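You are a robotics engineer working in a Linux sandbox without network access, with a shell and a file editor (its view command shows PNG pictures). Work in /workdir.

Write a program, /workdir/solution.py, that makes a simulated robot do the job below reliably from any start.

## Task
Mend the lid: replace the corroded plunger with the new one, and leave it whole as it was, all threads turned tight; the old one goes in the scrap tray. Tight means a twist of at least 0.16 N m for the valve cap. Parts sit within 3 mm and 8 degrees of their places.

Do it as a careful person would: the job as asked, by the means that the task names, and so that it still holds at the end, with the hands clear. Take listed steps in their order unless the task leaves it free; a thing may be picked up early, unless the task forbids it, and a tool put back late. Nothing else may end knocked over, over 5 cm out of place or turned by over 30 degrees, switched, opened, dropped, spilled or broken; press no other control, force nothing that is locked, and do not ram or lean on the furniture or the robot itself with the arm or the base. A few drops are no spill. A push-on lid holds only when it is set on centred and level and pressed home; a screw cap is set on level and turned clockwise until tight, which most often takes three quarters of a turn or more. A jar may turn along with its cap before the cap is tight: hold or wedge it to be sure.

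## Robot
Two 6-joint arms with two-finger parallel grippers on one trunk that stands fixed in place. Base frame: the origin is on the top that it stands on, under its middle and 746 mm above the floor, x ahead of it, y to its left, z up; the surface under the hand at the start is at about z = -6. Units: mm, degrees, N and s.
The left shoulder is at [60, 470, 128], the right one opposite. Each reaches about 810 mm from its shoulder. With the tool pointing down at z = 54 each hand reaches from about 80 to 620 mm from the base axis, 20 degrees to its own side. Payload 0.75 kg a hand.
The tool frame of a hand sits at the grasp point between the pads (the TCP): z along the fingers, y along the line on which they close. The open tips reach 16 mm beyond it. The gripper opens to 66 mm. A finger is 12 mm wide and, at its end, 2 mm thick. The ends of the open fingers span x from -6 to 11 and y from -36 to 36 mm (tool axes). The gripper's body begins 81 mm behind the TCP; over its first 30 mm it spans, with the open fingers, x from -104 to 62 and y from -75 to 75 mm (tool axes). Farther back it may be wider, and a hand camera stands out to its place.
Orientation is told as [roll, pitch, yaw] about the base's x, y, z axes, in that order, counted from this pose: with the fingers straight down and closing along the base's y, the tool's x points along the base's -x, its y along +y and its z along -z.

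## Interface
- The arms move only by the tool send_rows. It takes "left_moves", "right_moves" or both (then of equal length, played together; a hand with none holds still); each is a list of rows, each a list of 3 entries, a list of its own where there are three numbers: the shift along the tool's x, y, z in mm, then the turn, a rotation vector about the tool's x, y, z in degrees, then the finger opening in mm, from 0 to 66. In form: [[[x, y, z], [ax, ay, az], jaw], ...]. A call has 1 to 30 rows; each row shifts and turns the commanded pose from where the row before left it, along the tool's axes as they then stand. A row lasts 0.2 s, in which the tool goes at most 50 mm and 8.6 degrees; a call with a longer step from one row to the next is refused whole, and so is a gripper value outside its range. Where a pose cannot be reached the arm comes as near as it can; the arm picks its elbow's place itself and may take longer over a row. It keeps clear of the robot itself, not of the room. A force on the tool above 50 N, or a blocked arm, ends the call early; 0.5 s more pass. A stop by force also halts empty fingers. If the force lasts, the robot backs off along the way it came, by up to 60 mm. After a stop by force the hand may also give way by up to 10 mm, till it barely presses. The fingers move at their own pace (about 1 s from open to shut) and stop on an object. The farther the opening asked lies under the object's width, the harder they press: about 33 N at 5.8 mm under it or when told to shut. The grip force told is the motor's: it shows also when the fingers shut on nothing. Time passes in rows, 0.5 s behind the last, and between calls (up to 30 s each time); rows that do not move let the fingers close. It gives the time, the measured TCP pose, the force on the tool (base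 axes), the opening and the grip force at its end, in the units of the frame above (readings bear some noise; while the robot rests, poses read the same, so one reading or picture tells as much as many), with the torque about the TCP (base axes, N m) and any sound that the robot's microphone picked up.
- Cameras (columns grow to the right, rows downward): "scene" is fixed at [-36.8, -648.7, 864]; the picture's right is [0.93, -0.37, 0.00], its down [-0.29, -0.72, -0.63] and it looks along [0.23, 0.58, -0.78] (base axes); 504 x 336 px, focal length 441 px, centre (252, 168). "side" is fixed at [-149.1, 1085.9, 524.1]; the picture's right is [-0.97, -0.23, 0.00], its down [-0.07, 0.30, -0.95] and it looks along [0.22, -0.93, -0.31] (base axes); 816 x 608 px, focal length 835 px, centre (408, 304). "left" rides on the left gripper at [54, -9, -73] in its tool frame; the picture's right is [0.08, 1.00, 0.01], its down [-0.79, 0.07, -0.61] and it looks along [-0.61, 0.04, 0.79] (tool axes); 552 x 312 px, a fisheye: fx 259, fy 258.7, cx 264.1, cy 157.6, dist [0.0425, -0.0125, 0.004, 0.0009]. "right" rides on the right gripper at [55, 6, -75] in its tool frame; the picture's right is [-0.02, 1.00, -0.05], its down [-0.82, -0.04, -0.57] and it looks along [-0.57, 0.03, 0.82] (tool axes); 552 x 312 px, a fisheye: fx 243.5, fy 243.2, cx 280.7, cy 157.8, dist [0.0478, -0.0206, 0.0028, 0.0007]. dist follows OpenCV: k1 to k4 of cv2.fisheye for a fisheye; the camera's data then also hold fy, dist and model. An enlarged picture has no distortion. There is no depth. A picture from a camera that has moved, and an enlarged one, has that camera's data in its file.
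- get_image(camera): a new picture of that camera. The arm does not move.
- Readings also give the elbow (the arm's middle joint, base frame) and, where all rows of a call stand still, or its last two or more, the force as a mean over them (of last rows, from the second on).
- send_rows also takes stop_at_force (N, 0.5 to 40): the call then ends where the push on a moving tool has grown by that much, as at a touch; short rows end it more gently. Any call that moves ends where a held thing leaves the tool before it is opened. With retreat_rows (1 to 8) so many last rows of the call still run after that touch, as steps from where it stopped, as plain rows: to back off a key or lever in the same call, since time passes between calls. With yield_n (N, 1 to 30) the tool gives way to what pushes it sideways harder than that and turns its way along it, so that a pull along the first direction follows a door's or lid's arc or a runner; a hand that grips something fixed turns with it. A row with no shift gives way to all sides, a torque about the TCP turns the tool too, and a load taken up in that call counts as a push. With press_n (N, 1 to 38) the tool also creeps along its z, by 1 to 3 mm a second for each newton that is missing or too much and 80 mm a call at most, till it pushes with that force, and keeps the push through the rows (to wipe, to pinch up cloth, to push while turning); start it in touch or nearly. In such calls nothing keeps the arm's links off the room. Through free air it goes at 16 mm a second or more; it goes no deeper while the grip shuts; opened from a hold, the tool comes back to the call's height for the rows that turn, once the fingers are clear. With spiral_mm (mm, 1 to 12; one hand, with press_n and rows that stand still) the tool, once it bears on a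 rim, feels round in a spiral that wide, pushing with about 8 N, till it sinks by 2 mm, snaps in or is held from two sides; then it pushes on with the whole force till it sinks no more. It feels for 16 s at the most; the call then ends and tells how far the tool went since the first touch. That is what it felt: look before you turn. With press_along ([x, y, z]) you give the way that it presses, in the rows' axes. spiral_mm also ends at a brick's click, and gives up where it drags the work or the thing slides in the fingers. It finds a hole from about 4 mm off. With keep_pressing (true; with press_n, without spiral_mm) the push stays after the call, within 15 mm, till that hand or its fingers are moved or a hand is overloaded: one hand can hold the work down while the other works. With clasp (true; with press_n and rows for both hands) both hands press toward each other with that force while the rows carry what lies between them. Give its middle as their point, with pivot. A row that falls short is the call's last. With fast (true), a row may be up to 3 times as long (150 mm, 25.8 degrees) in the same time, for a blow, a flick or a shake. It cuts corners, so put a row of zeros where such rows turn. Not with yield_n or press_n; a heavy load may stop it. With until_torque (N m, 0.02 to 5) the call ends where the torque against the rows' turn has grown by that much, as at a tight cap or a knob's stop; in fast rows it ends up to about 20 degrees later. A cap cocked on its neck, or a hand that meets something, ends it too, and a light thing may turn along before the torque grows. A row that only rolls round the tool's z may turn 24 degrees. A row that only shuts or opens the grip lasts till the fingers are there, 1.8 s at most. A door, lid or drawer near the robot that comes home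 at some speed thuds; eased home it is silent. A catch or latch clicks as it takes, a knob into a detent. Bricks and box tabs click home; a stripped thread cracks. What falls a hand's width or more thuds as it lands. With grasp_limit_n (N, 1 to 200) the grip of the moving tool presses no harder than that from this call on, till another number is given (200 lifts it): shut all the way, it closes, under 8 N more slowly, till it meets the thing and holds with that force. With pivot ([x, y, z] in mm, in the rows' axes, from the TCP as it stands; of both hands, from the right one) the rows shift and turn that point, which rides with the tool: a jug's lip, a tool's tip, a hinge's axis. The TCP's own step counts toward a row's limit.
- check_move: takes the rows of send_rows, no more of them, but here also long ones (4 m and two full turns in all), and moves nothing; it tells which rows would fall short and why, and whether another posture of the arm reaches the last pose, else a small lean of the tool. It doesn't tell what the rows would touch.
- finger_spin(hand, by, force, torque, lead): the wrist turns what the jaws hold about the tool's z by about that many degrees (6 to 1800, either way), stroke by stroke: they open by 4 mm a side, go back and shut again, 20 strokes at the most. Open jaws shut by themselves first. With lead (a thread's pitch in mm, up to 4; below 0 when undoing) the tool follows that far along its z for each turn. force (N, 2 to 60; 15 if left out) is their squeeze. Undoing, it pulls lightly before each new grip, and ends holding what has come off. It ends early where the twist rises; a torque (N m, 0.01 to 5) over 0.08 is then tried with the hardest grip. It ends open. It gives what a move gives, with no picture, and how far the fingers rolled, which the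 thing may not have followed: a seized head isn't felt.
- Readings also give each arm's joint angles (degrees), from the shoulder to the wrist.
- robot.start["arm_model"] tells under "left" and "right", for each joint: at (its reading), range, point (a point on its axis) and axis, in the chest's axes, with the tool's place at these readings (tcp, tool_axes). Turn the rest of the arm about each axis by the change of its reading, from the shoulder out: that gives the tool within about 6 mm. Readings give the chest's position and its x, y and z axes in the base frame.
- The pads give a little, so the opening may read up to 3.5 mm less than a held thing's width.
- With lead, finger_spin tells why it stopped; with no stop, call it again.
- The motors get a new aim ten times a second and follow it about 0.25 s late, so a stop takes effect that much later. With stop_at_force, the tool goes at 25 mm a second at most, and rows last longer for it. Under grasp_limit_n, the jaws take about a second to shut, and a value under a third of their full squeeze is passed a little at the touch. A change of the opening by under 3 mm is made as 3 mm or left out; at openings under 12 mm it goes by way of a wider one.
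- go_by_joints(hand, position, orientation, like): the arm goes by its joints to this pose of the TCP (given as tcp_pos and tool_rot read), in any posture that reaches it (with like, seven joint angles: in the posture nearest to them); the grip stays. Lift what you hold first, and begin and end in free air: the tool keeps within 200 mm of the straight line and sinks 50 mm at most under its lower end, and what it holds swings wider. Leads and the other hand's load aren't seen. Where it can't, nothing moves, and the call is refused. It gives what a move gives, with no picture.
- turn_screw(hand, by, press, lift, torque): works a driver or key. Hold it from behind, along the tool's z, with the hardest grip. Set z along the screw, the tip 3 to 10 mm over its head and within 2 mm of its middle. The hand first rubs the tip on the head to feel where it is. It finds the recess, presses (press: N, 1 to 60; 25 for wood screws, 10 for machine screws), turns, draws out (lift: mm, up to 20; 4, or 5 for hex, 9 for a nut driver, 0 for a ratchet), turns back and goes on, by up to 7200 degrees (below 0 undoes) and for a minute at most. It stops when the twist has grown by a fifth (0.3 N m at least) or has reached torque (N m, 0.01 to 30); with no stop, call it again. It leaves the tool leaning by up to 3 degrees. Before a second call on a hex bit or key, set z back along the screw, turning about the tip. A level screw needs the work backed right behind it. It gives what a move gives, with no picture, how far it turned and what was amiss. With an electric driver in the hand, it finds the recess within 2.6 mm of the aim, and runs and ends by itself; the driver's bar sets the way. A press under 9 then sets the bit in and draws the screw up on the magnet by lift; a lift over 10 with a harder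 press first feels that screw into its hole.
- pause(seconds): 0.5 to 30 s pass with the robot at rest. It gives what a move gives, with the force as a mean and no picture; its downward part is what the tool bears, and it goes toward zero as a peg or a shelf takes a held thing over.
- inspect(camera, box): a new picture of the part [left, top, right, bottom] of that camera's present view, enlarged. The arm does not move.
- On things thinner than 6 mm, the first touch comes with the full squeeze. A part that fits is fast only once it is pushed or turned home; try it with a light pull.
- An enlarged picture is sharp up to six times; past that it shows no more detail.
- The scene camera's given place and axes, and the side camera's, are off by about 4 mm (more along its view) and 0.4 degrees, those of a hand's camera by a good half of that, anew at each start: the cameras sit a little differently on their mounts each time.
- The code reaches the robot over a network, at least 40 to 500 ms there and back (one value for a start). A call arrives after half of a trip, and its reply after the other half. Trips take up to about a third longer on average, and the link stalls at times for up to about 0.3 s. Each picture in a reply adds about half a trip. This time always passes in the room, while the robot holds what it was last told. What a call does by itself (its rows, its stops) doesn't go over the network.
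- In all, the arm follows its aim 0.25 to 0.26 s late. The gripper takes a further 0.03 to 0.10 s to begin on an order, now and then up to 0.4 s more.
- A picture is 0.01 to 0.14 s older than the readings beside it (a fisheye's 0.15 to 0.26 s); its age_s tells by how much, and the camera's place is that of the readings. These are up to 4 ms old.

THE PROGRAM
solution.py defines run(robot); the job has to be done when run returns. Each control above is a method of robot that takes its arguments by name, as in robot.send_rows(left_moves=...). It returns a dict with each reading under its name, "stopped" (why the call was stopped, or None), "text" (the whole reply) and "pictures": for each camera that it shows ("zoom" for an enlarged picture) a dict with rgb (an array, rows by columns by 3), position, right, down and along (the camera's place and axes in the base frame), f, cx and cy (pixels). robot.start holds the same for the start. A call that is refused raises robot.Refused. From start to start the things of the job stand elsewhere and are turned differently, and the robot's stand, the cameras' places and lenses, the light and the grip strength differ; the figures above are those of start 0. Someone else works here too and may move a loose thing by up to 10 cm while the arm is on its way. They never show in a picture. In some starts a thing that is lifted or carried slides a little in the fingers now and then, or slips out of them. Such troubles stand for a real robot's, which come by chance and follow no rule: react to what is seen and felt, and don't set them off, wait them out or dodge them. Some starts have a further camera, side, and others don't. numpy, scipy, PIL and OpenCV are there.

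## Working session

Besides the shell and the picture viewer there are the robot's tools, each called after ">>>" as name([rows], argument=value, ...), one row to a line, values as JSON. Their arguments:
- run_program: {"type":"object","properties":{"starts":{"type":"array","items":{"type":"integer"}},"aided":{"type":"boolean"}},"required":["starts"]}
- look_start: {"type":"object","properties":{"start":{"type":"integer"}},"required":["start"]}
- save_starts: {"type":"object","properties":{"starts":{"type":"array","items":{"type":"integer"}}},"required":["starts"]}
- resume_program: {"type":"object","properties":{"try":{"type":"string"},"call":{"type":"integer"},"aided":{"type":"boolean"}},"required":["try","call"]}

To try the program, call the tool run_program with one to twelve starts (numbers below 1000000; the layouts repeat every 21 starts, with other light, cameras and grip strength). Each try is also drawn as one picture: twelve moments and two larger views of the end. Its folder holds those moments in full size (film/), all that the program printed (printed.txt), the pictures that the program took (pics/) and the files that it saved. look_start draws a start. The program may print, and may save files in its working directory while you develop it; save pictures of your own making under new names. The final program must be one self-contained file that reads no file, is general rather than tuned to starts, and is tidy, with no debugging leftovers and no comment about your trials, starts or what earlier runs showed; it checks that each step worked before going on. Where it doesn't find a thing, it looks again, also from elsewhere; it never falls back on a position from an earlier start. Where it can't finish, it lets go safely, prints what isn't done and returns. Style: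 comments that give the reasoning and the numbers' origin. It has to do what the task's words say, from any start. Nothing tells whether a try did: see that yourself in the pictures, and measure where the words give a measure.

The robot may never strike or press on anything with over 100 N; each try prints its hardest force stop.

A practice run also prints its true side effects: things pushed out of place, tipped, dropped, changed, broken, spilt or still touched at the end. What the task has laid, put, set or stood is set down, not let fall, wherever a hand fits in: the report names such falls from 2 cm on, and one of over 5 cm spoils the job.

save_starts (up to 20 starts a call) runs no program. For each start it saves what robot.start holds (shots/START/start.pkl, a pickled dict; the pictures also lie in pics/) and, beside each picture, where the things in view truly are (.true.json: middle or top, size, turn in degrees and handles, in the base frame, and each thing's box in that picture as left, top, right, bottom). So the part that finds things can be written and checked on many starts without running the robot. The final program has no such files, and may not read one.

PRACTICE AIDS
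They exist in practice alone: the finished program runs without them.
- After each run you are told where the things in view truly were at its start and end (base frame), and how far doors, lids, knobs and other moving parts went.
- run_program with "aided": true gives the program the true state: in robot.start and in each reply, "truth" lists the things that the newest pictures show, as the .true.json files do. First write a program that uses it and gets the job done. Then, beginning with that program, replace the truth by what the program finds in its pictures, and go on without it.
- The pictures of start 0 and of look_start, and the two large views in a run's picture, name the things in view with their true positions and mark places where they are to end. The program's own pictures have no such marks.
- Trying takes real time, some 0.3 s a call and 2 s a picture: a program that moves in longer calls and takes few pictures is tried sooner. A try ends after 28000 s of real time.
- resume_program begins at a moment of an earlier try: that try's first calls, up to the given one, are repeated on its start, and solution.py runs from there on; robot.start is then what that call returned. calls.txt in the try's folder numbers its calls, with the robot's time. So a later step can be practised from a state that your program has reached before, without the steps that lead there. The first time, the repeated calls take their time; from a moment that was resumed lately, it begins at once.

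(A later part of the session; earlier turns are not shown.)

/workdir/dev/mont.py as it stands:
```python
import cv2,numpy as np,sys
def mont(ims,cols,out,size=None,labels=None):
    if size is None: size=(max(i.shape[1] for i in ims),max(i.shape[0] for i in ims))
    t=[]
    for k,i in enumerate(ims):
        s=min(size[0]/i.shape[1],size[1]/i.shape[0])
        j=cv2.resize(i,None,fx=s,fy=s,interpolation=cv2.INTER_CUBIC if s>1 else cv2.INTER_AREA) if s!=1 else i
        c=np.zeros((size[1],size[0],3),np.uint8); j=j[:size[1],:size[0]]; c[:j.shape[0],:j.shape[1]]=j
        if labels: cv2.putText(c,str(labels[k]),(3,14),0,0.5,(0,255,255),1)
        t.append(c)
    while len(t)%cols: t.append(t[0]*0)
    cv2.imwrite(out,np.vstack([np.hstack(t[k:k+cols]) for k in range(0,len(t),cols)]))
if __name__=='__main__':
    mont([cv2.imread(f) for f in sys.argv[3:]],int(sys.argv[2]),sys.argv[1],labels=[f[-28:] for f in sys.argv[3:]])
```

View /workdir/dev/a.png

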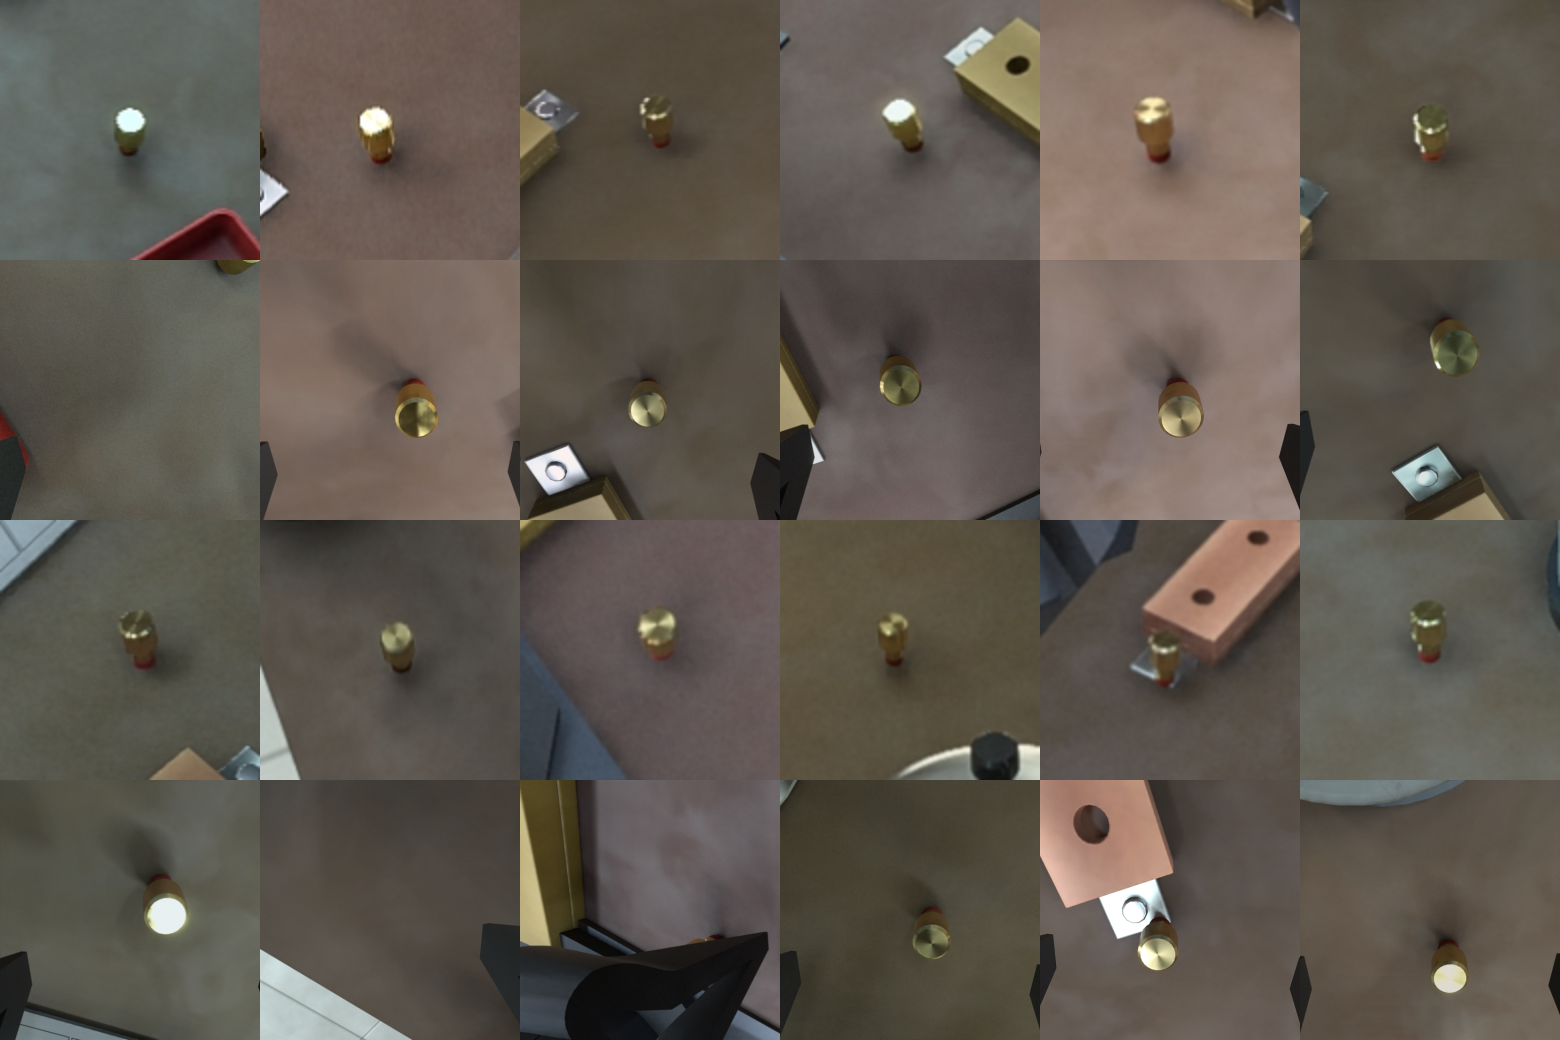

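```bash
cd /workdir && ls -la . src dev && cat src/10_geom.py src/20_arm.py
```

```text
.:
total 60
drwxr-xr-x  8 agent agent  4096 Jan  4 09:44 .
drwxr-xr-x 22 root  root   4096 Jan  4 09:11 ..
drwxr-xr-x  2 agent agent  4096 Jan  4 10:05 dev
drwxr-xr-x  2 agent agent  4096 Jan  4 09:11 pics
drwxr-xr-x 32 agent agent  4096 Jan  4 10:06 runs
drwxr-xr-x 41 agent agent  4096 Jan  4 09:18 shots
-rw-r--r--  1 agent agent 26761 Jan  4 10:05 solution.py
drwxr-xr-x  2 agent agent  4096 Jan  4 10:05 src
drwxr-xr-x  3 agent agent  4096 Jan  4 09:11 start0

dev:
total 4500
drwxr-xr-x 2 agent agent    4096 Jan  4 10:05 .
drwxr-xr-x 8 agent agent    4096 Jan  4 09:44 ..
-rw-r--r-- 1 agent agent 1462489 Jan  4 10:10 a.png
-rw-r--r-- 1 agent agent    1492 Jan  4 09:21 an1.py
-rw-r--r-- 1 agent agent    3248 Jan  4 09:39 an2.py
-rw-r--r-- 1 agent agent 3023076 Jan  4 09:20 b.png
-rw-r--r-- 1 agent agent    5035 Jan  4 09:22 base.py
-rw-r--r-- 1 agent agent     809 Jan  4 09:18 e1.py
-rw-r--r-- 1 agent agent     858 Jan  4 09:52 e10.py
-rw-r--r-- 1 agent agent     642 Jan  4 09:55 e11.py
-rw-r--r-- 1 agent agent    1177 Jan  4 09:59 e12.py
-rw-r--r-- 1 agent agent    1627 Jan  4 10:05 e13.py
-rw-r--r-- 1 agent agent    1091 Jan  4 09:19 e2.py
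-rw-r--r-- 1 agent agent    1127 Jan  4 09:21 e3.py
-rw-r--r-- 1 agent agent    1019 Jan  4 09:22 e4.py
-rw-r--r-- 1 agent agent    1583 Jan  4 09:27 e5.py
-rw-r--r-- 1 agent agent     952 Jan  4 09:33 e6.py
-rw-r--r-- 1 agent agent    1226 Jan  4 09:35 e7.py
-rw-r--r-- 1 agent agent    1292 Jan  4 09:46 e8.py
-rw-r--r-- 1 agent agent    1482 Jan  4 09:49 e9.py
-rw-r--r-- 1 agent agent    1971 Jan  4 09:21 fit0.py
-rw-r--r-- 1 agent agent    1767 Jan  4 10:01 g1.py
-rw-r--r-- 1 agent agent    2515 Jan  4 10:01 g2.py
-rw-r--r-- 1 agent agent    3998 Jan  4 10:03 g3.py
-rw-r--r-- 1 agent agent    1038 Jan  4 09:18 lst.py
-rw-r--r-- 1 agent agent    1133 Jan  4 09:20 meas.py
-rw-r--r-- 1 agent agent     830 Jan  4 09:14 mont.py
-rw-r--r-- 1 agent agent    1794 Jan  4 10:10 off.py
-rw-r--r-- 1 agent agent    1365 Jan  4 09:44 spy.py

src:
total 40
drwxr-xr-x 2 agent agent  4096 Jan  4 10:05 .
drwxr-xr-x 8 agent agent  4096 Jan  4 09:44 ..
-rw-r--r-- 1 agent agent  1077 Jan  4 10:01 10_geom.py
-rw-r--r-- 1 agent agent  7648 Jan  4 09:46 20_arm.py
-rw-r--r-- 1 agent agent 10770 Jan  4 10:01 30_view.py
-rw-r--r-- 1 agent agent  2171 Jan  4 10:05 35_shapes.py
-rw-r--r-- 1 agent agent  2103 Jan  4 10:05 40_hand.py
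from functools import cached_property

import cv2
import numpy as np
from scipy.optimize import least_squares
from scipy.spatial.transform import Rotation

UP = np.array([0.0, 0.0, 1.0])
TOOL_DOWN = np.diag([-1.0, 1.0, -1.0])   # the tool's axes at roll = pitch = yaw = 0
OPEN = 66.0                              # widest opening of the fingers
TIP = 16.0                               # the fingertips reach this far beyond the TCP


def turn(vector):
    """Rotation matrix of a rotation vector in degrees."""
    return cv2.Rodrigues(np.radians(np.asarray(vector, float)))[0]


def turn_of(matrix):
    """Rotation vector in degrees of a rotation matrix."""
    return Rotation.from_matrix(matrix).as_rotvec(degrees=True)


def norm(v):
    return np.linalg.norm(v, axis=-1)


def unit(v):
    return v / (norm(v)[..., None] + 1e-12)


def wrap(angle):
    return (angle + 180.0) % 360.0 - 180.0


def bearing(v):
    return float(np.degrees(np.arctan2(v[1], v[0])))


def heading(angle):
    a = np.radians(angle)
    return np.stack([np.cos(a), np.sin(a), 0.0 * a], -1)


class Arm:
    """One arm: its kinematics, and moves that allow for its soft, sticky joints."""

    JOINTS = [0, 1, 3, 4, 5, 6]          # the third of the seven listed joints is fixed
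    # Measured: each joint trails its command by this many degrees before it slides ...
    BAND = np.array([0.35, 0.6, 0.35, 0.12, 0.15, 0.12])
    # ... and beyond that acts as a spring of this many N m per radian.
    SPRING = np.array([48.0, 134.0, 190.0, 48.0, 40.0, 30.0])

    def __init__(self, robot, hand):
        self.robot, self.hand = robot, hand
        model = robot.start["arm_model"][hand]
        chest = np.array(robot.start["chest position"])
        self.q_model = np.array(model["at"])[self.JOINTS]
        self.points = np.array(model["point"])[self.JOINTS] + chest
        self.axes = unit(np.array(model["axis"])[self.JOINTS])
        self.limits = np.array(model["range"])[self.JOINTS]
        self.tcp_model = np.array(model["tcp"]) + chest
        self.rot_model = Rotation.from_matrix(np.array(model["tool_axes"]).T).as_matrix()
        self.shoulder = self.points[1]
        self.bias = np.zeros(6)          # sag of each joint under its command, learnt on the way
        self.skew = np.zeros(2)          # true minus read angle about the two wrist axes
        self.note(robot.start)
        self.aim = (self.pos, self.rot_read)
        self.jaw = OPEN

    def forward(self, q):
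        """TCP, tool axes and Jacobian (mm and degrees per degree) at the joint angles q."""
        rot, shift, axes, points = np.eye(3), np.zeros(3), [], []
        for axis, point, angle in zip(self.axes, self.points, q - self.q_model):
            axes.append(rot @ axis)
            points.append(rot @ point + shift)
            step = turn(axis * angle)
            shift = shift + rot @ (point - step @ point)
            rot = rot @ step
        pos, axes = rot @ self.tcp_model + shift, np.array(axes)
        jacobian = np.vstack([np.radians(np.cross(axes, pos - np.array(points)).T), axes.T])
        return pos, rot @ self.rot_model, jacobian

    def inverse(self, pos, rot, q):
        q = np.array(q, float)
        for _ in range(30):
            at, axes, jacobian = self.forward(q)
            miss = np.r_[pos - at, turn_of(rot @ axes.T)]
            if abs(miss).max() < 2e-3:
                break
            step = np.linalg.solve(jacobian.T @ jacobian + 1e-4 * np.eye(6), jacobian.T @ miss)
            q += step * min(1.0, 20.0 / abs(step).max())
        return q

    def correction(self, q):
        """Rotation from the tool's axes as read to the true ones."""
        return turn(self.forward(q)[2][3:, 3:5] @ self.skew)

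    def note(self, reply):
        hand = self.hand
        self.pos = np.array(reply[hand + "_tcp_pos"], float)
        self.rot_read = Rotation.from_euler("xyz", reply[hand + "_tool_rot"], degrees=True).as_matrix() @ TOOL_DOWN
        self.q = self.inverse(self.pos, self.rot_read, np.array(reply[hand + "_joint angles"])[self.JOINTS])
        self.width = reply[hand + "_gripper_width"]
        self.force = np.array(reply[hand + "_contact_force"])
        self.twist = reply[hand + "_moment"][2]

    @property
    def rot(self):
        return self.correction(self.q) @ self.rot_read

    @property
    def roll(self):
        """The last joint's angle, counted clockwise as seen from above."""
        return self.q[5] if self.hand == "right" else -self.q[5]

    @property
    def yaw(self):
        return bearing(self.pos - self.shoulder) - self.roll + wrap(
            bearing(self.rot[:, 1]) - 90.0 - bearing(self.pos - self.shoulder) + self.roll)

    def play(self, rows, **options):
        """Send rows and keep track of the commanded pose. Returns why the arm stopped, if it did."""
        for first in range(0, len(rows), 30):
            part = rows[first:first + 30]
            moves = [[list(map(float, s)), list(map(float, t)), float(self.jaw)] for s, t in part]
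            reply = self.robot.send_rows(**{self.hand + "_moves": moves}, **options)
            self.note(reply)
            if reply["stopped"] or "now the measured one" in reply["text"]:
                self.aim = (self.pos, self.rot_read)
                return reply["stopped"] or "fell short"
            for shift, twist in part:
                self.aim = (self.aim[0] + self.aim[1] @ shift, self.aim[1] @ turn(twist))
        return None

    def command(self, joints, rest=0, **options):
        """Lead the commanded pose through these joint angles."""
        rows, (pos, rot) = [], self.aim
        for q in joints:
            to, axes, _ = self.forward(q)
            twist = turn_of(rot.T @ axes)
            count = int(max(norm(to - pos) / 49.0, norm(twist) / 8.5)) + 1   # a row's limits
            rows += [((rot @ turn(twist * i / count)).T @ (to - pos) / count, twist / count) for i in range(count)]
            pos, rot = to, axes
        return self.play(rows + [(np.zeros(3), np.zeros(3))] * rest, **options)

    def posture(self, pos, yaw, q=None):
        """Joint angles that put the tool truly upright at pos."""
        q = np.array(self.q if q is None else q)
        sign = 1.0 if self.hand == "right" else -1.0
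        q[0] = sign * bearing(pos - self.shoulder)
        q[5] = q[0] - sign * yaw
        for _ in range(2):
            q = self.inverse(pos, self.correction(q).T @ turn(yaw * UP) @ TOOL_DOWN, q)
        return q

    def glide(self, pos, yaw=None, step=40.0, gain=1.0, rest=0, **options):
        """Go straight to pos. Each joint's command leads by its friction band, so the tool keeps to the line."""
        pos, begin, yaw_now = np.array(pos, float), self.q, self.yaw
        yaw = yaw_now if yaw is None else yaw
        count = int(max(norm(pos - self.pos) / step, abs(yaw - yaw_now) / 8.0)) + 1
        path, q, way = [], self.q, np.zeros(6)
        for t in np.arange(1, count + 1) / count:
            then = self.posture(self.pos + t * (pos - self.pos), yaw_now + t * (yaw - yaw_now), q)
            way = np.where(abs(then - q) * count > 0.04, np.sign(then - q), 0.0)
            path.append(then + self.bias + 0.9 * way * self.BAND)
            q = then
        stopped = self.command(path, rest, **options)
        if not stopped:
            lag = path[-1] - self.q
            slid = self.bias + gain * (lag - way * self.BAND - self.bias)
            stuck = np.clip(self.bias + gain * 0.1 * way, lag - self.BAND, lag + self.BAND) if gain else self.bias
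            self.bias = np.where((abs(self.q - begin) > 0.06) & (way != 0), slid, stuck)
        return stopped

    def settle(self, pos, yaw=None, within=0.6, step=40.0):
        yaw = self.yaw if yaw is None else yaw
        for attempt in range(8):
            if self.glide(pos, yaw, step, gain=0.6 if attempt else 1.0):
                raise RuntimeError('stopped')
            if norm(self.pos - pos) < within:
                break
        return attempt + 1

    def spin(self, angle, step=24.0, **options):
        count = int(abs(angle) / step) + 1
        return self.play([(np.zeros(3), UP * angle / count)] * count, **options)

    def fingers(self, opening, **options):
        self.jaw = opening
        return self.play([(np.zeros(3), np.zeros(3))] * 2, **options)

    def push(self, force):
        """Bear straight down with this force: wind each joint's spring by the torque that it needs."""
        torque = np.degrees(self.forward(self.q)[2][2]) / 1000.0 * -force
        now = self.inverse(*self.aim, self.q)
        then = self.q + self.bias + np.degrees(torque / self.SPRING)
        return self.command([now + t * (then - now) for t in (0.25, 0.5, 0.75, 1.0)])
```

```bash
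cd /workdir && cat src/30_view.py src/35_shapes.py src/40_hand.py
```

```text
class View:
    """One picture, with its camera's place in some frame."""

    def __init__(self, picture, eye=None, axes=None):
        self.rgb = picture["rgb"]
        self.eye = np.array(picture["position"] if eye is None else eye, float)
        self.axes = camera_axes(picture) if axes is None else axes
        self.focal = np.array([picture["f"], picture.get("fy", picture["f"])])
        self.centre = np.array([picture["cx"], picture["cy"]]) - 0.5   # pixels are counted by their middles
        self.bend = np.array(picture["dist"]) if picture.get("model") == "fisheye" else None
        self.size = np.array(self.rgb.shape[1::-1])
        self.clear = np.ones(self.rgb.shape[:2], np.uint8)             # 0 where the hand is in the way
        # On a log scale an edge is as strong in the shade as in the light; the 16 keeps grain down.
        self.tone = np.log(cv2.GaussianBlur(self.rgb.astype(np.float32), (0, 0), 0.9) + 16.0)

    def stretch(self, angle):
        return 1.0 + sum(k * angle ** (2 * i + 2) for i, k in enumerate(self.bend))

    def project(self, points):
        local = (points - self.eye) @ self.axes
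        if self.bend is None:
            flat = local[..., :2] / np.maximum(local[..., 2:], 1.0)
        else:
            angle = np.arctan2(norm(local[..., :2]), local[..., 2])
            flat = unit(local[..., :2]) * (angle * self.stretch(angle))[..., None]
        return self.centre + self.focal * flat

    def rays(self, pixels):
        flat = (pixels - self.centre) / self.focal
        if self.bend is not None:
            angle = norm(flat)
            for _ in range(8):
                angle = norm(flat) / self.stretch(angle)
            flat = unit(flat) * np.tan(np.minimum(angle, 1.5))[..., None]
        return unit(np.concatenate([flat, np.ones_like(flat[..., :1])], -1)) @ self.axes.T

    def on_level(self, pixels, height):
        rays = self.rays(pixels)
        return self.eye + rays * (height - self.eye[2]) / np.minimum(rays[..., 2:], -0.05)

    def pixels_per_mm(self, point):
        return self.focal[0] / norm(point - self.eye)

    def cells(self, pixels):
        """Rows and columns of these pixels, and whether each of them shows the room."""
        whole = np.rint(pixels).astype(np.int32)
        inside = np.clip(whole, 3, self.size - 4)
        rows, columns = inside[..., 1], inside[..., 0]
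        return rows, columns, (rows == whole[..., 1]) & (columns == whole[..., 0]) & (self.clear[rows, columns] > 0)

    def hide(self, points, margin=0.012):
        """Mark what lies behind the convex body of these points, and a margin in radians, as unseen."""
        hull = cv2.convexHull(np.rint(np.clip(self.project(points), -2e4, 2e4)).astype(np.int32))
        cv2.fillConvexPoly(self.clear, hull, 0)
        cv2.polylines(self.clear, [hull], True, 0, int(2 * margin * self.focal[0]) + 3)

    def normals(self, points, tangents):
        pixels = self.project(points)
        return pixels, unit(self.project(points + 0.1 * tangents) - pixels)[:, ::-1] * [1, -1]

    @cached_property
    def gradient(self):
        """The steepest colour channel's slope at each pixel, and the slope that mere grain gives."""
        dx, dy = (cv2.Sobel(self.tone, cv2.CV_32F, *order, scale=0.125) for order in ((1, 0), (0, 1)))
        best = (dx * dx + dy * dy).argmax(2)[..., None]
        dx, dy = (np.take_along_axis(d, best, 2)[..., 0] for d in (dx, dy))
        return dx, dy, max(float(np.median(np.hypot(dx, dy)[self.clear > 0])), 0.004)

    @cached_property
    def distances(self):
        """For each of 12 directions, every pixel's distance from the nearest edge that runs that way."""
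        dx, dy, grain = self.gradient
        gain = 100.0 / grain
        edges = cv2.Canny((dx * gain).astype(np.int16), (dy * gain).astype(np.int16), 250, 500, L2gradient=True) > 0
        angle = np.arctan2(dy, dx) * 12 / np.pi
        return np.array([cv2.distanceTransform((~edges | (abs((angle - k + 6) % 12 - 6) > 1.3)).astype(np.uint8),
                                               cv2.DIST_L2, 3) for k in range(12)])

    def match(self, points, tangents, shifts, slack):
        """For each shift of an outline, how much of it lies on edges of the picture: 0 to 1. slack is in pixels."""
        normals = self.normals(points + shifts.mean(0), tangents)[1]
        way = np.rint(np.arctan2(normals[:, 1], normals[:, 0]) * 12 / np.pi).astype(int) % 12
        rows, columns, seen = self.cells(self.project(points + shifts[:, None]))
        near = np.maximum(0.0, 1.0 - (self.distances[way, rows, columns] / slack) ** 2)
        return (near * seen).sum(1) / np.maximum(seen.sum(1), 0.4 * len(points))

    def edges_near(self, points, tangents, reach):
        """The picture's edge across each outline point, within reach pixels: place, normal, and whether found."""
        pixels, normals = self.normals(points, tangents)
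        steps = np.arange(-reach - 1.0, reach + 1.01, 0.25)
        across = (pixels[:, None] + steps[:, None] * normals[:, None]).astype(np.float32)
        tones = cv2.remap(self.tone, across[..., 0], across[..., 1], cv2.INTER_CUBIC, borderMode=cv2.BORDER_REPLICATE)
        slope = abs(tones[:, 6:] - tones[:, :-6]).max(2) / 1.5
        peak = slope[:, 1:-1] * (slope[:, 1:-1] >= np.maximum(slope[:, 2:], slope[:, :-2]))
        peak *= peak > 2.5 * self.gradient[2]
        best = (np.sqrt(peak) * np.exp(-(steps[4:-4] / reach) ** 2)).argmax(1)
        found = pixels + steps[4:-4][best, None] * normals
        return found, normals, (peak.max(1) > 0) & self.cells(found)[2]


def camera_axes(picture):
    return Rotation.from_matrix(np.array([picture[k] for k in ("right", "down", "along")]).T).as_matrix()


def grid(*spans):
    """All points of a box about zero, given as (half size, step) for x, y and z."""
    return np.stack(np.meshgrid(*[np.arange(-(half // step), half // step + 0.5) * step for half, step in spans]),
                    -1).reshape(-1, 3)


class Shape:
    """A part made of upright turned pieces (x, [(radius, height), ...]), with the circles that show as edges."""

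    def __init__(self, pieces, rings, lines=()):
        self.pieces = [(x, np.array(profile, float)) for x, profile in pieces]
        self.rings, self.lines = list(rings), list(lines)

    def __add__(self, other):
        return Shape(self.pieces + other.pieces, self.rings + other.rings, self.lines + other.lines)

    def moved(self, dx, dz):
        return Shape([(x + dx, profile + [0, dz]) for x, profile in self.pieces],
                     [(x + dx, r, z + dz) for x, r, z in self.rings])

    def hull(self):
        around = heading(np.arange(0, 360, 20.0))
        return np.vstack([r * around + [x, 0, z] for x, profile in self.pieces for r, z in profile])

    def outline(self, eye):
        """Points and tangents of the edges that can be seen from eye, in the part's own frame."""
        points, tangents, lines = [], [], list(self.lines)
        for x, r, z in self.rings:
            angles = np.linspace(0, 360, int(14 * r ** 0.55), endpoint=False)
            points.append(r * heading(angles) + [x, 0, z])
            tangents.append(heading(angles + 90))
        for x, profile in self.pieces:
            towards = eye[:2] - [x, 0]
            for (r0, z0), (r1, z1) in zip(profile, profile[1:]):
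                if r0 == r1 and z1 - z0 > 6 and norm(towards) > r0:   # a wall shows where the view grazes it
                    for side in (-1, 1):
                        out = r0 * heading(bearing(towards) + side * np.degrees(np.arccos(r0 / norm(towards))))
                        lines.append((out + [x, 0, z0], out + [x, 0, z1]))
        for a, b in lines:
            count = int(norm(np.cross(b - a, unit(eye - a))) / 1.2)
            points.append(a + np.outer(np.arange(count) + 0.5, b - a) / max(count, 1))
            tangents.append(np.tile(unit(b - a), (count, 1)))
        points, tangents = np.vstack(points), np.vstack(tangents)
        sight = points[:, None] + unit(eye - points)[:, None] * np.geomspace(0.6, 70, 16)[:, None]
        seen = np.ones(len(points), bool)
        for x, profile in self.pieces:
            wall = np.interp(sight[..., 2], profile[:, 1], profile[:, 0], left=0, right=0)
            seen &= (norm(sight[..., :2] - [x, 0]) > wall - 0.05).all(1)
        return points[seen], tangents[seen]


class Pose:
    """A shape at some place, turn and scale."""

    def __init__(self, shape, pos, rot, scale):
        self.shape, self.pos, self.rot, self.scale = shape, np.array(pos, float), rot, scale

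    def at(self, local):
        return self.pos + self.scale * np.asarray(local, float) @ self.rot.T

    def outline(self, view):
        points, tangents = self.shape.outline((view.eye - self.pos) @ self.rot / self.scale)
        return self.at(points), tangents @ self.rot.T

    def nudged(self, shift, twist=(0, 0, 0), about=None):
        about, step = self.pos if about is None else about, turn(twist)
        return Pose(self.shape, about + step @ (self.pos - about) + shift, step @ self.rot, self.scale)

    def score(self, view, slack=2.0):
        return float(view.match(*self.outline(view), np.zeros((1, 3)), slack)[0])

    def search(self, view, shifts, step):
        """The best of these shifts, which lie step mm apart, as (score, pose)."""
        scores = view.match(*self.outline(view), shifts, max(1.5, 1.2 * step * view.pixels_per_mm(self.pos)))
        return float(scores.max()), self.nudged(shifts[scores.argmax()])

    def fit(self, view, spread, reach=(6, 4, 3, 2, 2)):
        """Pull the outline onto the picture's edges. spread tells how far (3 x mm, 3 x degrees) it may be off."""
        pose, moved, spread = self, np.zeros(6), np.maximum(spread, 1e-3)
        for pixels in reach:
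            points, tangents = pose.outline(view)
            found, normals, good = view.edges_near(points, tangents, pixels)
            points, found, normals = points[good], found[good], normals[good]
            lever, here = np.radians(points - pose.pos), view.project(points)
            ways = list(np.eye(3)) + [np.cross(axis, lever) for axis in np.eye(3)]
            slopes = np.stack([((view.project(points + 0.01 * w) - here) * normals).sum(1) / 0.01 for w in ways], 1)
            miss, step = ((found - here) * normals).sum(1), np.zeros(6)
            for _ in range(6):   # Cauchy weights let stray edges go
                weighted = slopes.T / (1.0 + ((miss - slopes @ step) / (0.3 * pixels)) ** 2)
                step = np.linalg.solve(weighted @ slopes + np.diag(spread ** -2.0),
                                       weighted @ miss - moved / spread ** 2)
            pose, moved = pose.nudged(step[:3], step[3:]), moved + step
        return pose


def finger(side, opening, back):
    """The four corners of a finger's cross-section, back mm behind its tip, in the tool's axes.
    The numbers are a fit of straight edges to pictures of the fingers."""
    front, rear = 8.57 + 0.2 * back, -1.24 - 0.348 * back
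    inner, outer = opening / 2 + 0.093 * back, opening / 2 + 1.3 + 0.447 * back
    return np.array([[x, side * y, TIP - back] for x, y in ((front, outer), (front, inner), (rear, inner), (rear, outer))])


def finger_edges(opening):
    ends = [(finger(side, opening, 0), finger(side, opening, 28)) for side in (-1, 1)]
    return Shape([], [], [line for tip, back in ends
                          for line in ((tip[0], back[0]), (tip[1], tip[2]), (tip[2], back[2]))])


# The parts as measured in close pictures, for a lid 150 mm across; all of them scale with the lid.
# Heights count from each part's foot, and the lid's x points from its middle to the valve.
PLUNGER = Shape([(0, [(3, 0), (4.5, 3), (4.5, 14), (7, 14.01), (7, 26), (6, 27)])],
                [(0, 4.5, 5.6), (0, 7, 14), (0, 7, 26), (0, 6, 27)])
CAP = Shape([(0, [(12.9, 0), (12.9, 12), (13.75, 12.01), (13.75, 30), (12, 32.9)])],
            [(0, 12.9, 0), (0, 12, 32.9), (0, 1.8, 32.9)])
RIM = Shape([], [(0, 74.85, 4)])
VALVE_X, SEAT_TOP, NUT_TOP = 35.9, 38.85, 23.8
NUT = 13.6 * heading(np.arange(30.0, 400.0, 60.0)) + [VALVE_X, 0, NUT_TOP]
LID = RIM + Shape([(0, [(74.85, 0), (74.85, 4), (66, 10), (52, 15.5), (36, 19), (0, 21)]),        # dome
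                   (0, [(11, 21), (11, 24.9)]),                                                   # boss
                   (-35.9, [(11, 29), (11, 43), (9, 45.1)]),                                      # vent weight
                   (VALVE_X, [(11.7, 19), (11.7, NUT_TOP), (8, 23.81), (8, 37.9), (7, SEAT_TOP)])],  # seat
                  [(0, 11, 24.9), (0, 6.85, 24.9), (-35.9, 9, 45.1)], zip(NUT, NUT[1:]))
SEATED_FOOT = SEAT_TOP - 14              # a seated plunger's head rests on the seat
LID_EMPTY = LID + Shape([], [(VALVE_X, 7.06, SEAT_TOP), (VALVE_X, 5.8, SEAT_TOP)])
LID_PLUNGER = LID + PLUNGER.moved(VALVE_X, SEATED_FOOT)
LID_CAPPED = LID + CAP.moved(VALVE_X, NUT_TOP)


class Hand(Arm):
    """An arm with its camera, and with what it holds."""

    def __init__(self, robot, hand):
        super().__init__(robot, hand)
        self.lens = robot.start["pictures"][hand]
        self.eye_told = self.rot_read.T @ (self.lens["position"] - self.pos)
        self.eye_axes = self.rot_read.T @ camera_axes(self.lens)
        self.eye = self.eye_told         # in the tool's axes; calibrate() puts it right
        self.held = None                 # the held part's pose in the tool's axes

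    def snap(self, point=None, radius=None):
        """A picture: the whole fisheye, or enlarged round a point that is given in the tool's axes."""
        if point is None:
            return self.robot.get_image(camera=self.hand)["pictures"][self.hand]
        return enlarge(self.robot, self.hand, View(self.lens, self.eye, self.eye_axes), point, radius)

    def view_of(self, picture):
        """The picture as seen in the base frame, with the fingers and their load blanked out."""
        read = camera_axes(picture) @ self.eye_axes.T
        pos, rot = picture["position"] - read @ self.eye_told, self.correction(self.q) @ read
        view = View(picture, pos + rot @ self.eye, rot @ self.eye_axes)
        for side in (-1, 1):
            view.hide(pos + np.vstack([finger(side, self.width, back) for back in (0, 70)]) @ rot.T)
        if self.held:
            view.hide(pos + self.held.at(self.held.shape.hull()) @ rot.T)
        return view

    def look(self, point=None, radius=None):
        return self.view_of(self.snap(None if point is None else (point - self.pos) @ self.rot, radius))


def enlarge(robot, camera, view, point, radius):
    """An enlarged picture of what lies within radius of a point, as far as the camera's field goes."""
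    point = np.asarray(point, float)
    half = int(min(view.focal[0] * np.arctan(radius / norm(point - view.eye)), view.size[1] / 2))
    middle = np.clip(view.project(point), half, view.size - half).astype(int)
    return robot.inspect(camera=camera, box=np.r_[middle - half, middle + half].tolist())["pictures"]["zoom"]
```

```bash
cd /workdir && cat dev/spy.py dev/off.py dev/e13.py; ls runs; ls runs/019_start2 runs/019_start2/pics
```

```text
import pickle as _pk
np.set_printoptions(precision=2, suppress=True, linewidth=220)
class Spy:
    def __init__(s, r):
        s.r = r; s.start = r.start; s.Refused = r.Refused; s.log = [('start', {}, r.start)]; s.truth = {}; s.n = 0
        s._t(r.start)
    def _t(s, o):
        for t in o.get('truth', []) or []: s.truth[t['name']] = t
    def __getattr__(s, n):
        f = getattr(s.r, n)
        def g(**k):
            o = f(**k); s.n += 1; s._t(o)
            c = dict(o)
            if c.get('pictures'): c['pictures'] = {a: {**p, 'rgb': cv2.imencode('.png', p['rgb'])[1]} for a, p in c['pictures'].items()}
            s.log.append((n, k, c))
            if o.get('stopped'): print('   !! call', s.n, n, 'stopped:', o['stopped'])
            return o
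        return g
    def save(s): _pk.dump(s.log, open('log.pkl', 'wb'))
    def tr(s, cam=None, *names):
        if cam: s.get_image(camera=cam)
        print('     T', ' | '.join('%s %s y%s t%s %s' % (n[:8], t['centre'], t['yaw'], t['tilt'], t['foot_top_z']) for n, t in s.truth.items() if n in ('aluminium cooker lid', 'valve cap', 'corroded plunger', 'new plunger')))
    def at(s, n): return np.array(s.truth[n]['centre'])
def show(a, t=''): print(t, a.robot.n, a.pos, 'yaw %.1f roll %.1f' % (a.yaw, a.roll), 'ax', np.degrees(a.rot[:2, 2]), 'F', a.force, 'Mz', a.twist, 'w', a.width, 'b', a.bias)
import sys,pickle,glob,os; sys.path.insert(0,'/workdir/dev')
from mont import mont
for f in sorted(glob.glob('/workdir/src/*.py')): exec(compile(open(f).read(),f,'exec'))
from scipy.optimize import least_squares
np.set_printoptions(precision=2,suppress=True,linewidth=220)
def loadlog(d):
    L=[l[:3] for l in pickle.load(open(d+'/log.pkl','rb'))]
    for n,k,o in L:
        for p in (o.get('pictures') or {}).values():
            if p['rgb'].ndim<3: p['rgb']=cv2.imdecode(p['rgb'],1)
    return L
def draw(v,*poses,mask=False):
    im=v.rgb[:,:,::-1].copy()
    if mask: im[v.clear==0]=im[v.clear==0]//2+np.array([60,0,0],np.uint8)
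    for p,c in zip(poses,[(0,255,0),(255,0,255),(0,255,255),(255,255,0)]*9):
        if p is None: continue
        for u in v.project(p if isinstance(p,np.ndarray) else p.outline(v)[0]):
            if abs(u).max()<1e4: cv2.circle(im,tuple(np.round(u*4).astype(int).tolist()),3,c,-1,cv2.LINE_AA,2)
    return im
def rd(o,h): return np.array(o[h+'_tcp_pos']),Rotation.from_euler('xyz',o[h+'_tool_rot'],degrees=True).as_matrix()@TOOL_DOWN
class Fake:
    def __init__(s,st): s.start=st
def dataset(d):
    """views of a logged run: list of dict(cam,kind,view,truth,hand state)"""
    L=loadlog(d); f=Fake(L[0][2]); H={h:Hand(f,h) for h in('left','right')}; T={t['name']:t for t in L[0][2].get('truth') or []}; out=[]
    for i,(n,k,o) in enumerate(L[1:],1):
        T={**T,**{t['name']:t for t in o.get('truth') or []}}
        for h in H:
            if h+'_tcp_pos' in o: H[h].note(o)
        if n in('get_image','inspect'):
            c=k['camera']; p=o['pictures'][c if n=='get_image' else 'zoom']
            out.append(dict(i=i,cam=c,zoom=n=='inspect',pic=p,v=H[c].view_of(p) if c in H else View(p),T=T,w=H[c].width if c in H else 0))
    return H,out
def run(robot):
    r=Spy(robot); H={h:Hand(r,h) for h in('left','right')}; sg={'left':1,'right':-1}
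    def park(a):
        a.glide([200,a.pos[1],max(a.pos[2],200 if a.pos[2]>190 else 130)]); a.glide([250,430*sg[a.hand],250],0)
    try:
        for h in sorted(H,key=lambda h:-H[h].pos[1]*sg[h]): park(H[h])
        v=View(r.get_image(camera='scene')['pictures']['scene'])
        for x in (55,225):
            for y in (-240,0,240): enlarge(r,'scene',v,[x,y,10],150)
        for h,a in H.items():
            a.glide([220,230*sg[h],280],-90*sg[h],rest=2); show(a); a.look(); a.look(np.array([150,200*sg[h],0]),220)
            X=r.at('new plunger') if 'new plunger' in r.truth else np.zeros(3)
            if X[1]*sg[h]>0:
                yaw=bearing(X); yaw=bearing(X-a.shoulder)+np.clip(wrap(yaw-bearing(X-a.shoulder)),-160,160)
                a.glide([220,230*sg[h],200],yaw); a.glide(X+[0,0,150],rest=2); a.look(X,130); a.glide(X+[0,0,55],step=15,rest=2); show(a); a.look(X,45); a.snap([3,0,10],48); a.glide(X+[0,0,150]); a.glide([220,230*sg[h],200])
            c=r.at('valve cap'); L=r.at('aluminium cooker lid'); az=bearing(L-a.shoulder)
            for back,z in ((90,230),(25,110)):
                p=L-heading(az)*back; p[2]=z
                while norm(p-a.shoulder+[0,0,200])>595: p-=5*heading(az)
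                p[0]=max(p[0],150)
                a.glide(p,az,rest=2); show(a); a.look(L,105)
            a.snap([3,0,10],48)
            park(a)
        a=H['left']; d=a.aim[1].T@(np.array([30,40,110])-a.aim[0]); print(r.check_move(left_moves=[[(d/10).tolist(),[0,0,0],66]]*10)['text'])
    finally: r.save()
002_start0
002_start12
004_start0
005_start0
006_start8
006_start9
007_start0
008_start0
009_start0
010_start0
011_start0
012_start0
013_start0
014_start0
015_start0
016_start0
017_start0
018_start0
019_start1
019_start10
019_start12
019_start17
019_start2
019_start3
019_start4
019_start5
019_start6
019_start7
019_start8
019_start9
runs/019_start2:
calls.txt
film
film.png
log.pkl
pics
printed.txt
solution.py

runs/019_start2/pics:
000_left.json
000_left.png
000_right.json
000_right.png
000_scene.json
000_scene.png
000_side.json
000_side.png
006_scene.json
006_scene.png
007_zoom.json
007_zoom.png
008_zoom.json
008_zoom.png
009_zoom.json
009_zoom.png
010_zoom.json
010_zoom.png
011_zoom.json
011_zoom.png
012_zoom.json
012_zoom.png
015_left.json
015_left.png
016_zoom.json
016_zoom.png
020_zoom.json
020_zoom.png
022_zoom.json
022_zoom.png
023_zoom.json
023_zoom.png
028_zoom.json
028_zoom.png
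031_zoom.json
031_zoom.png
032_zoom.json
032_zoom.png
037_right.json
037_right.png
038_zoom.json
038_zoom.png
040_zoom.json
040_zoom.png
043_zoom.json
043_zoom.png
044_zoom.json
044_zoom.png
```

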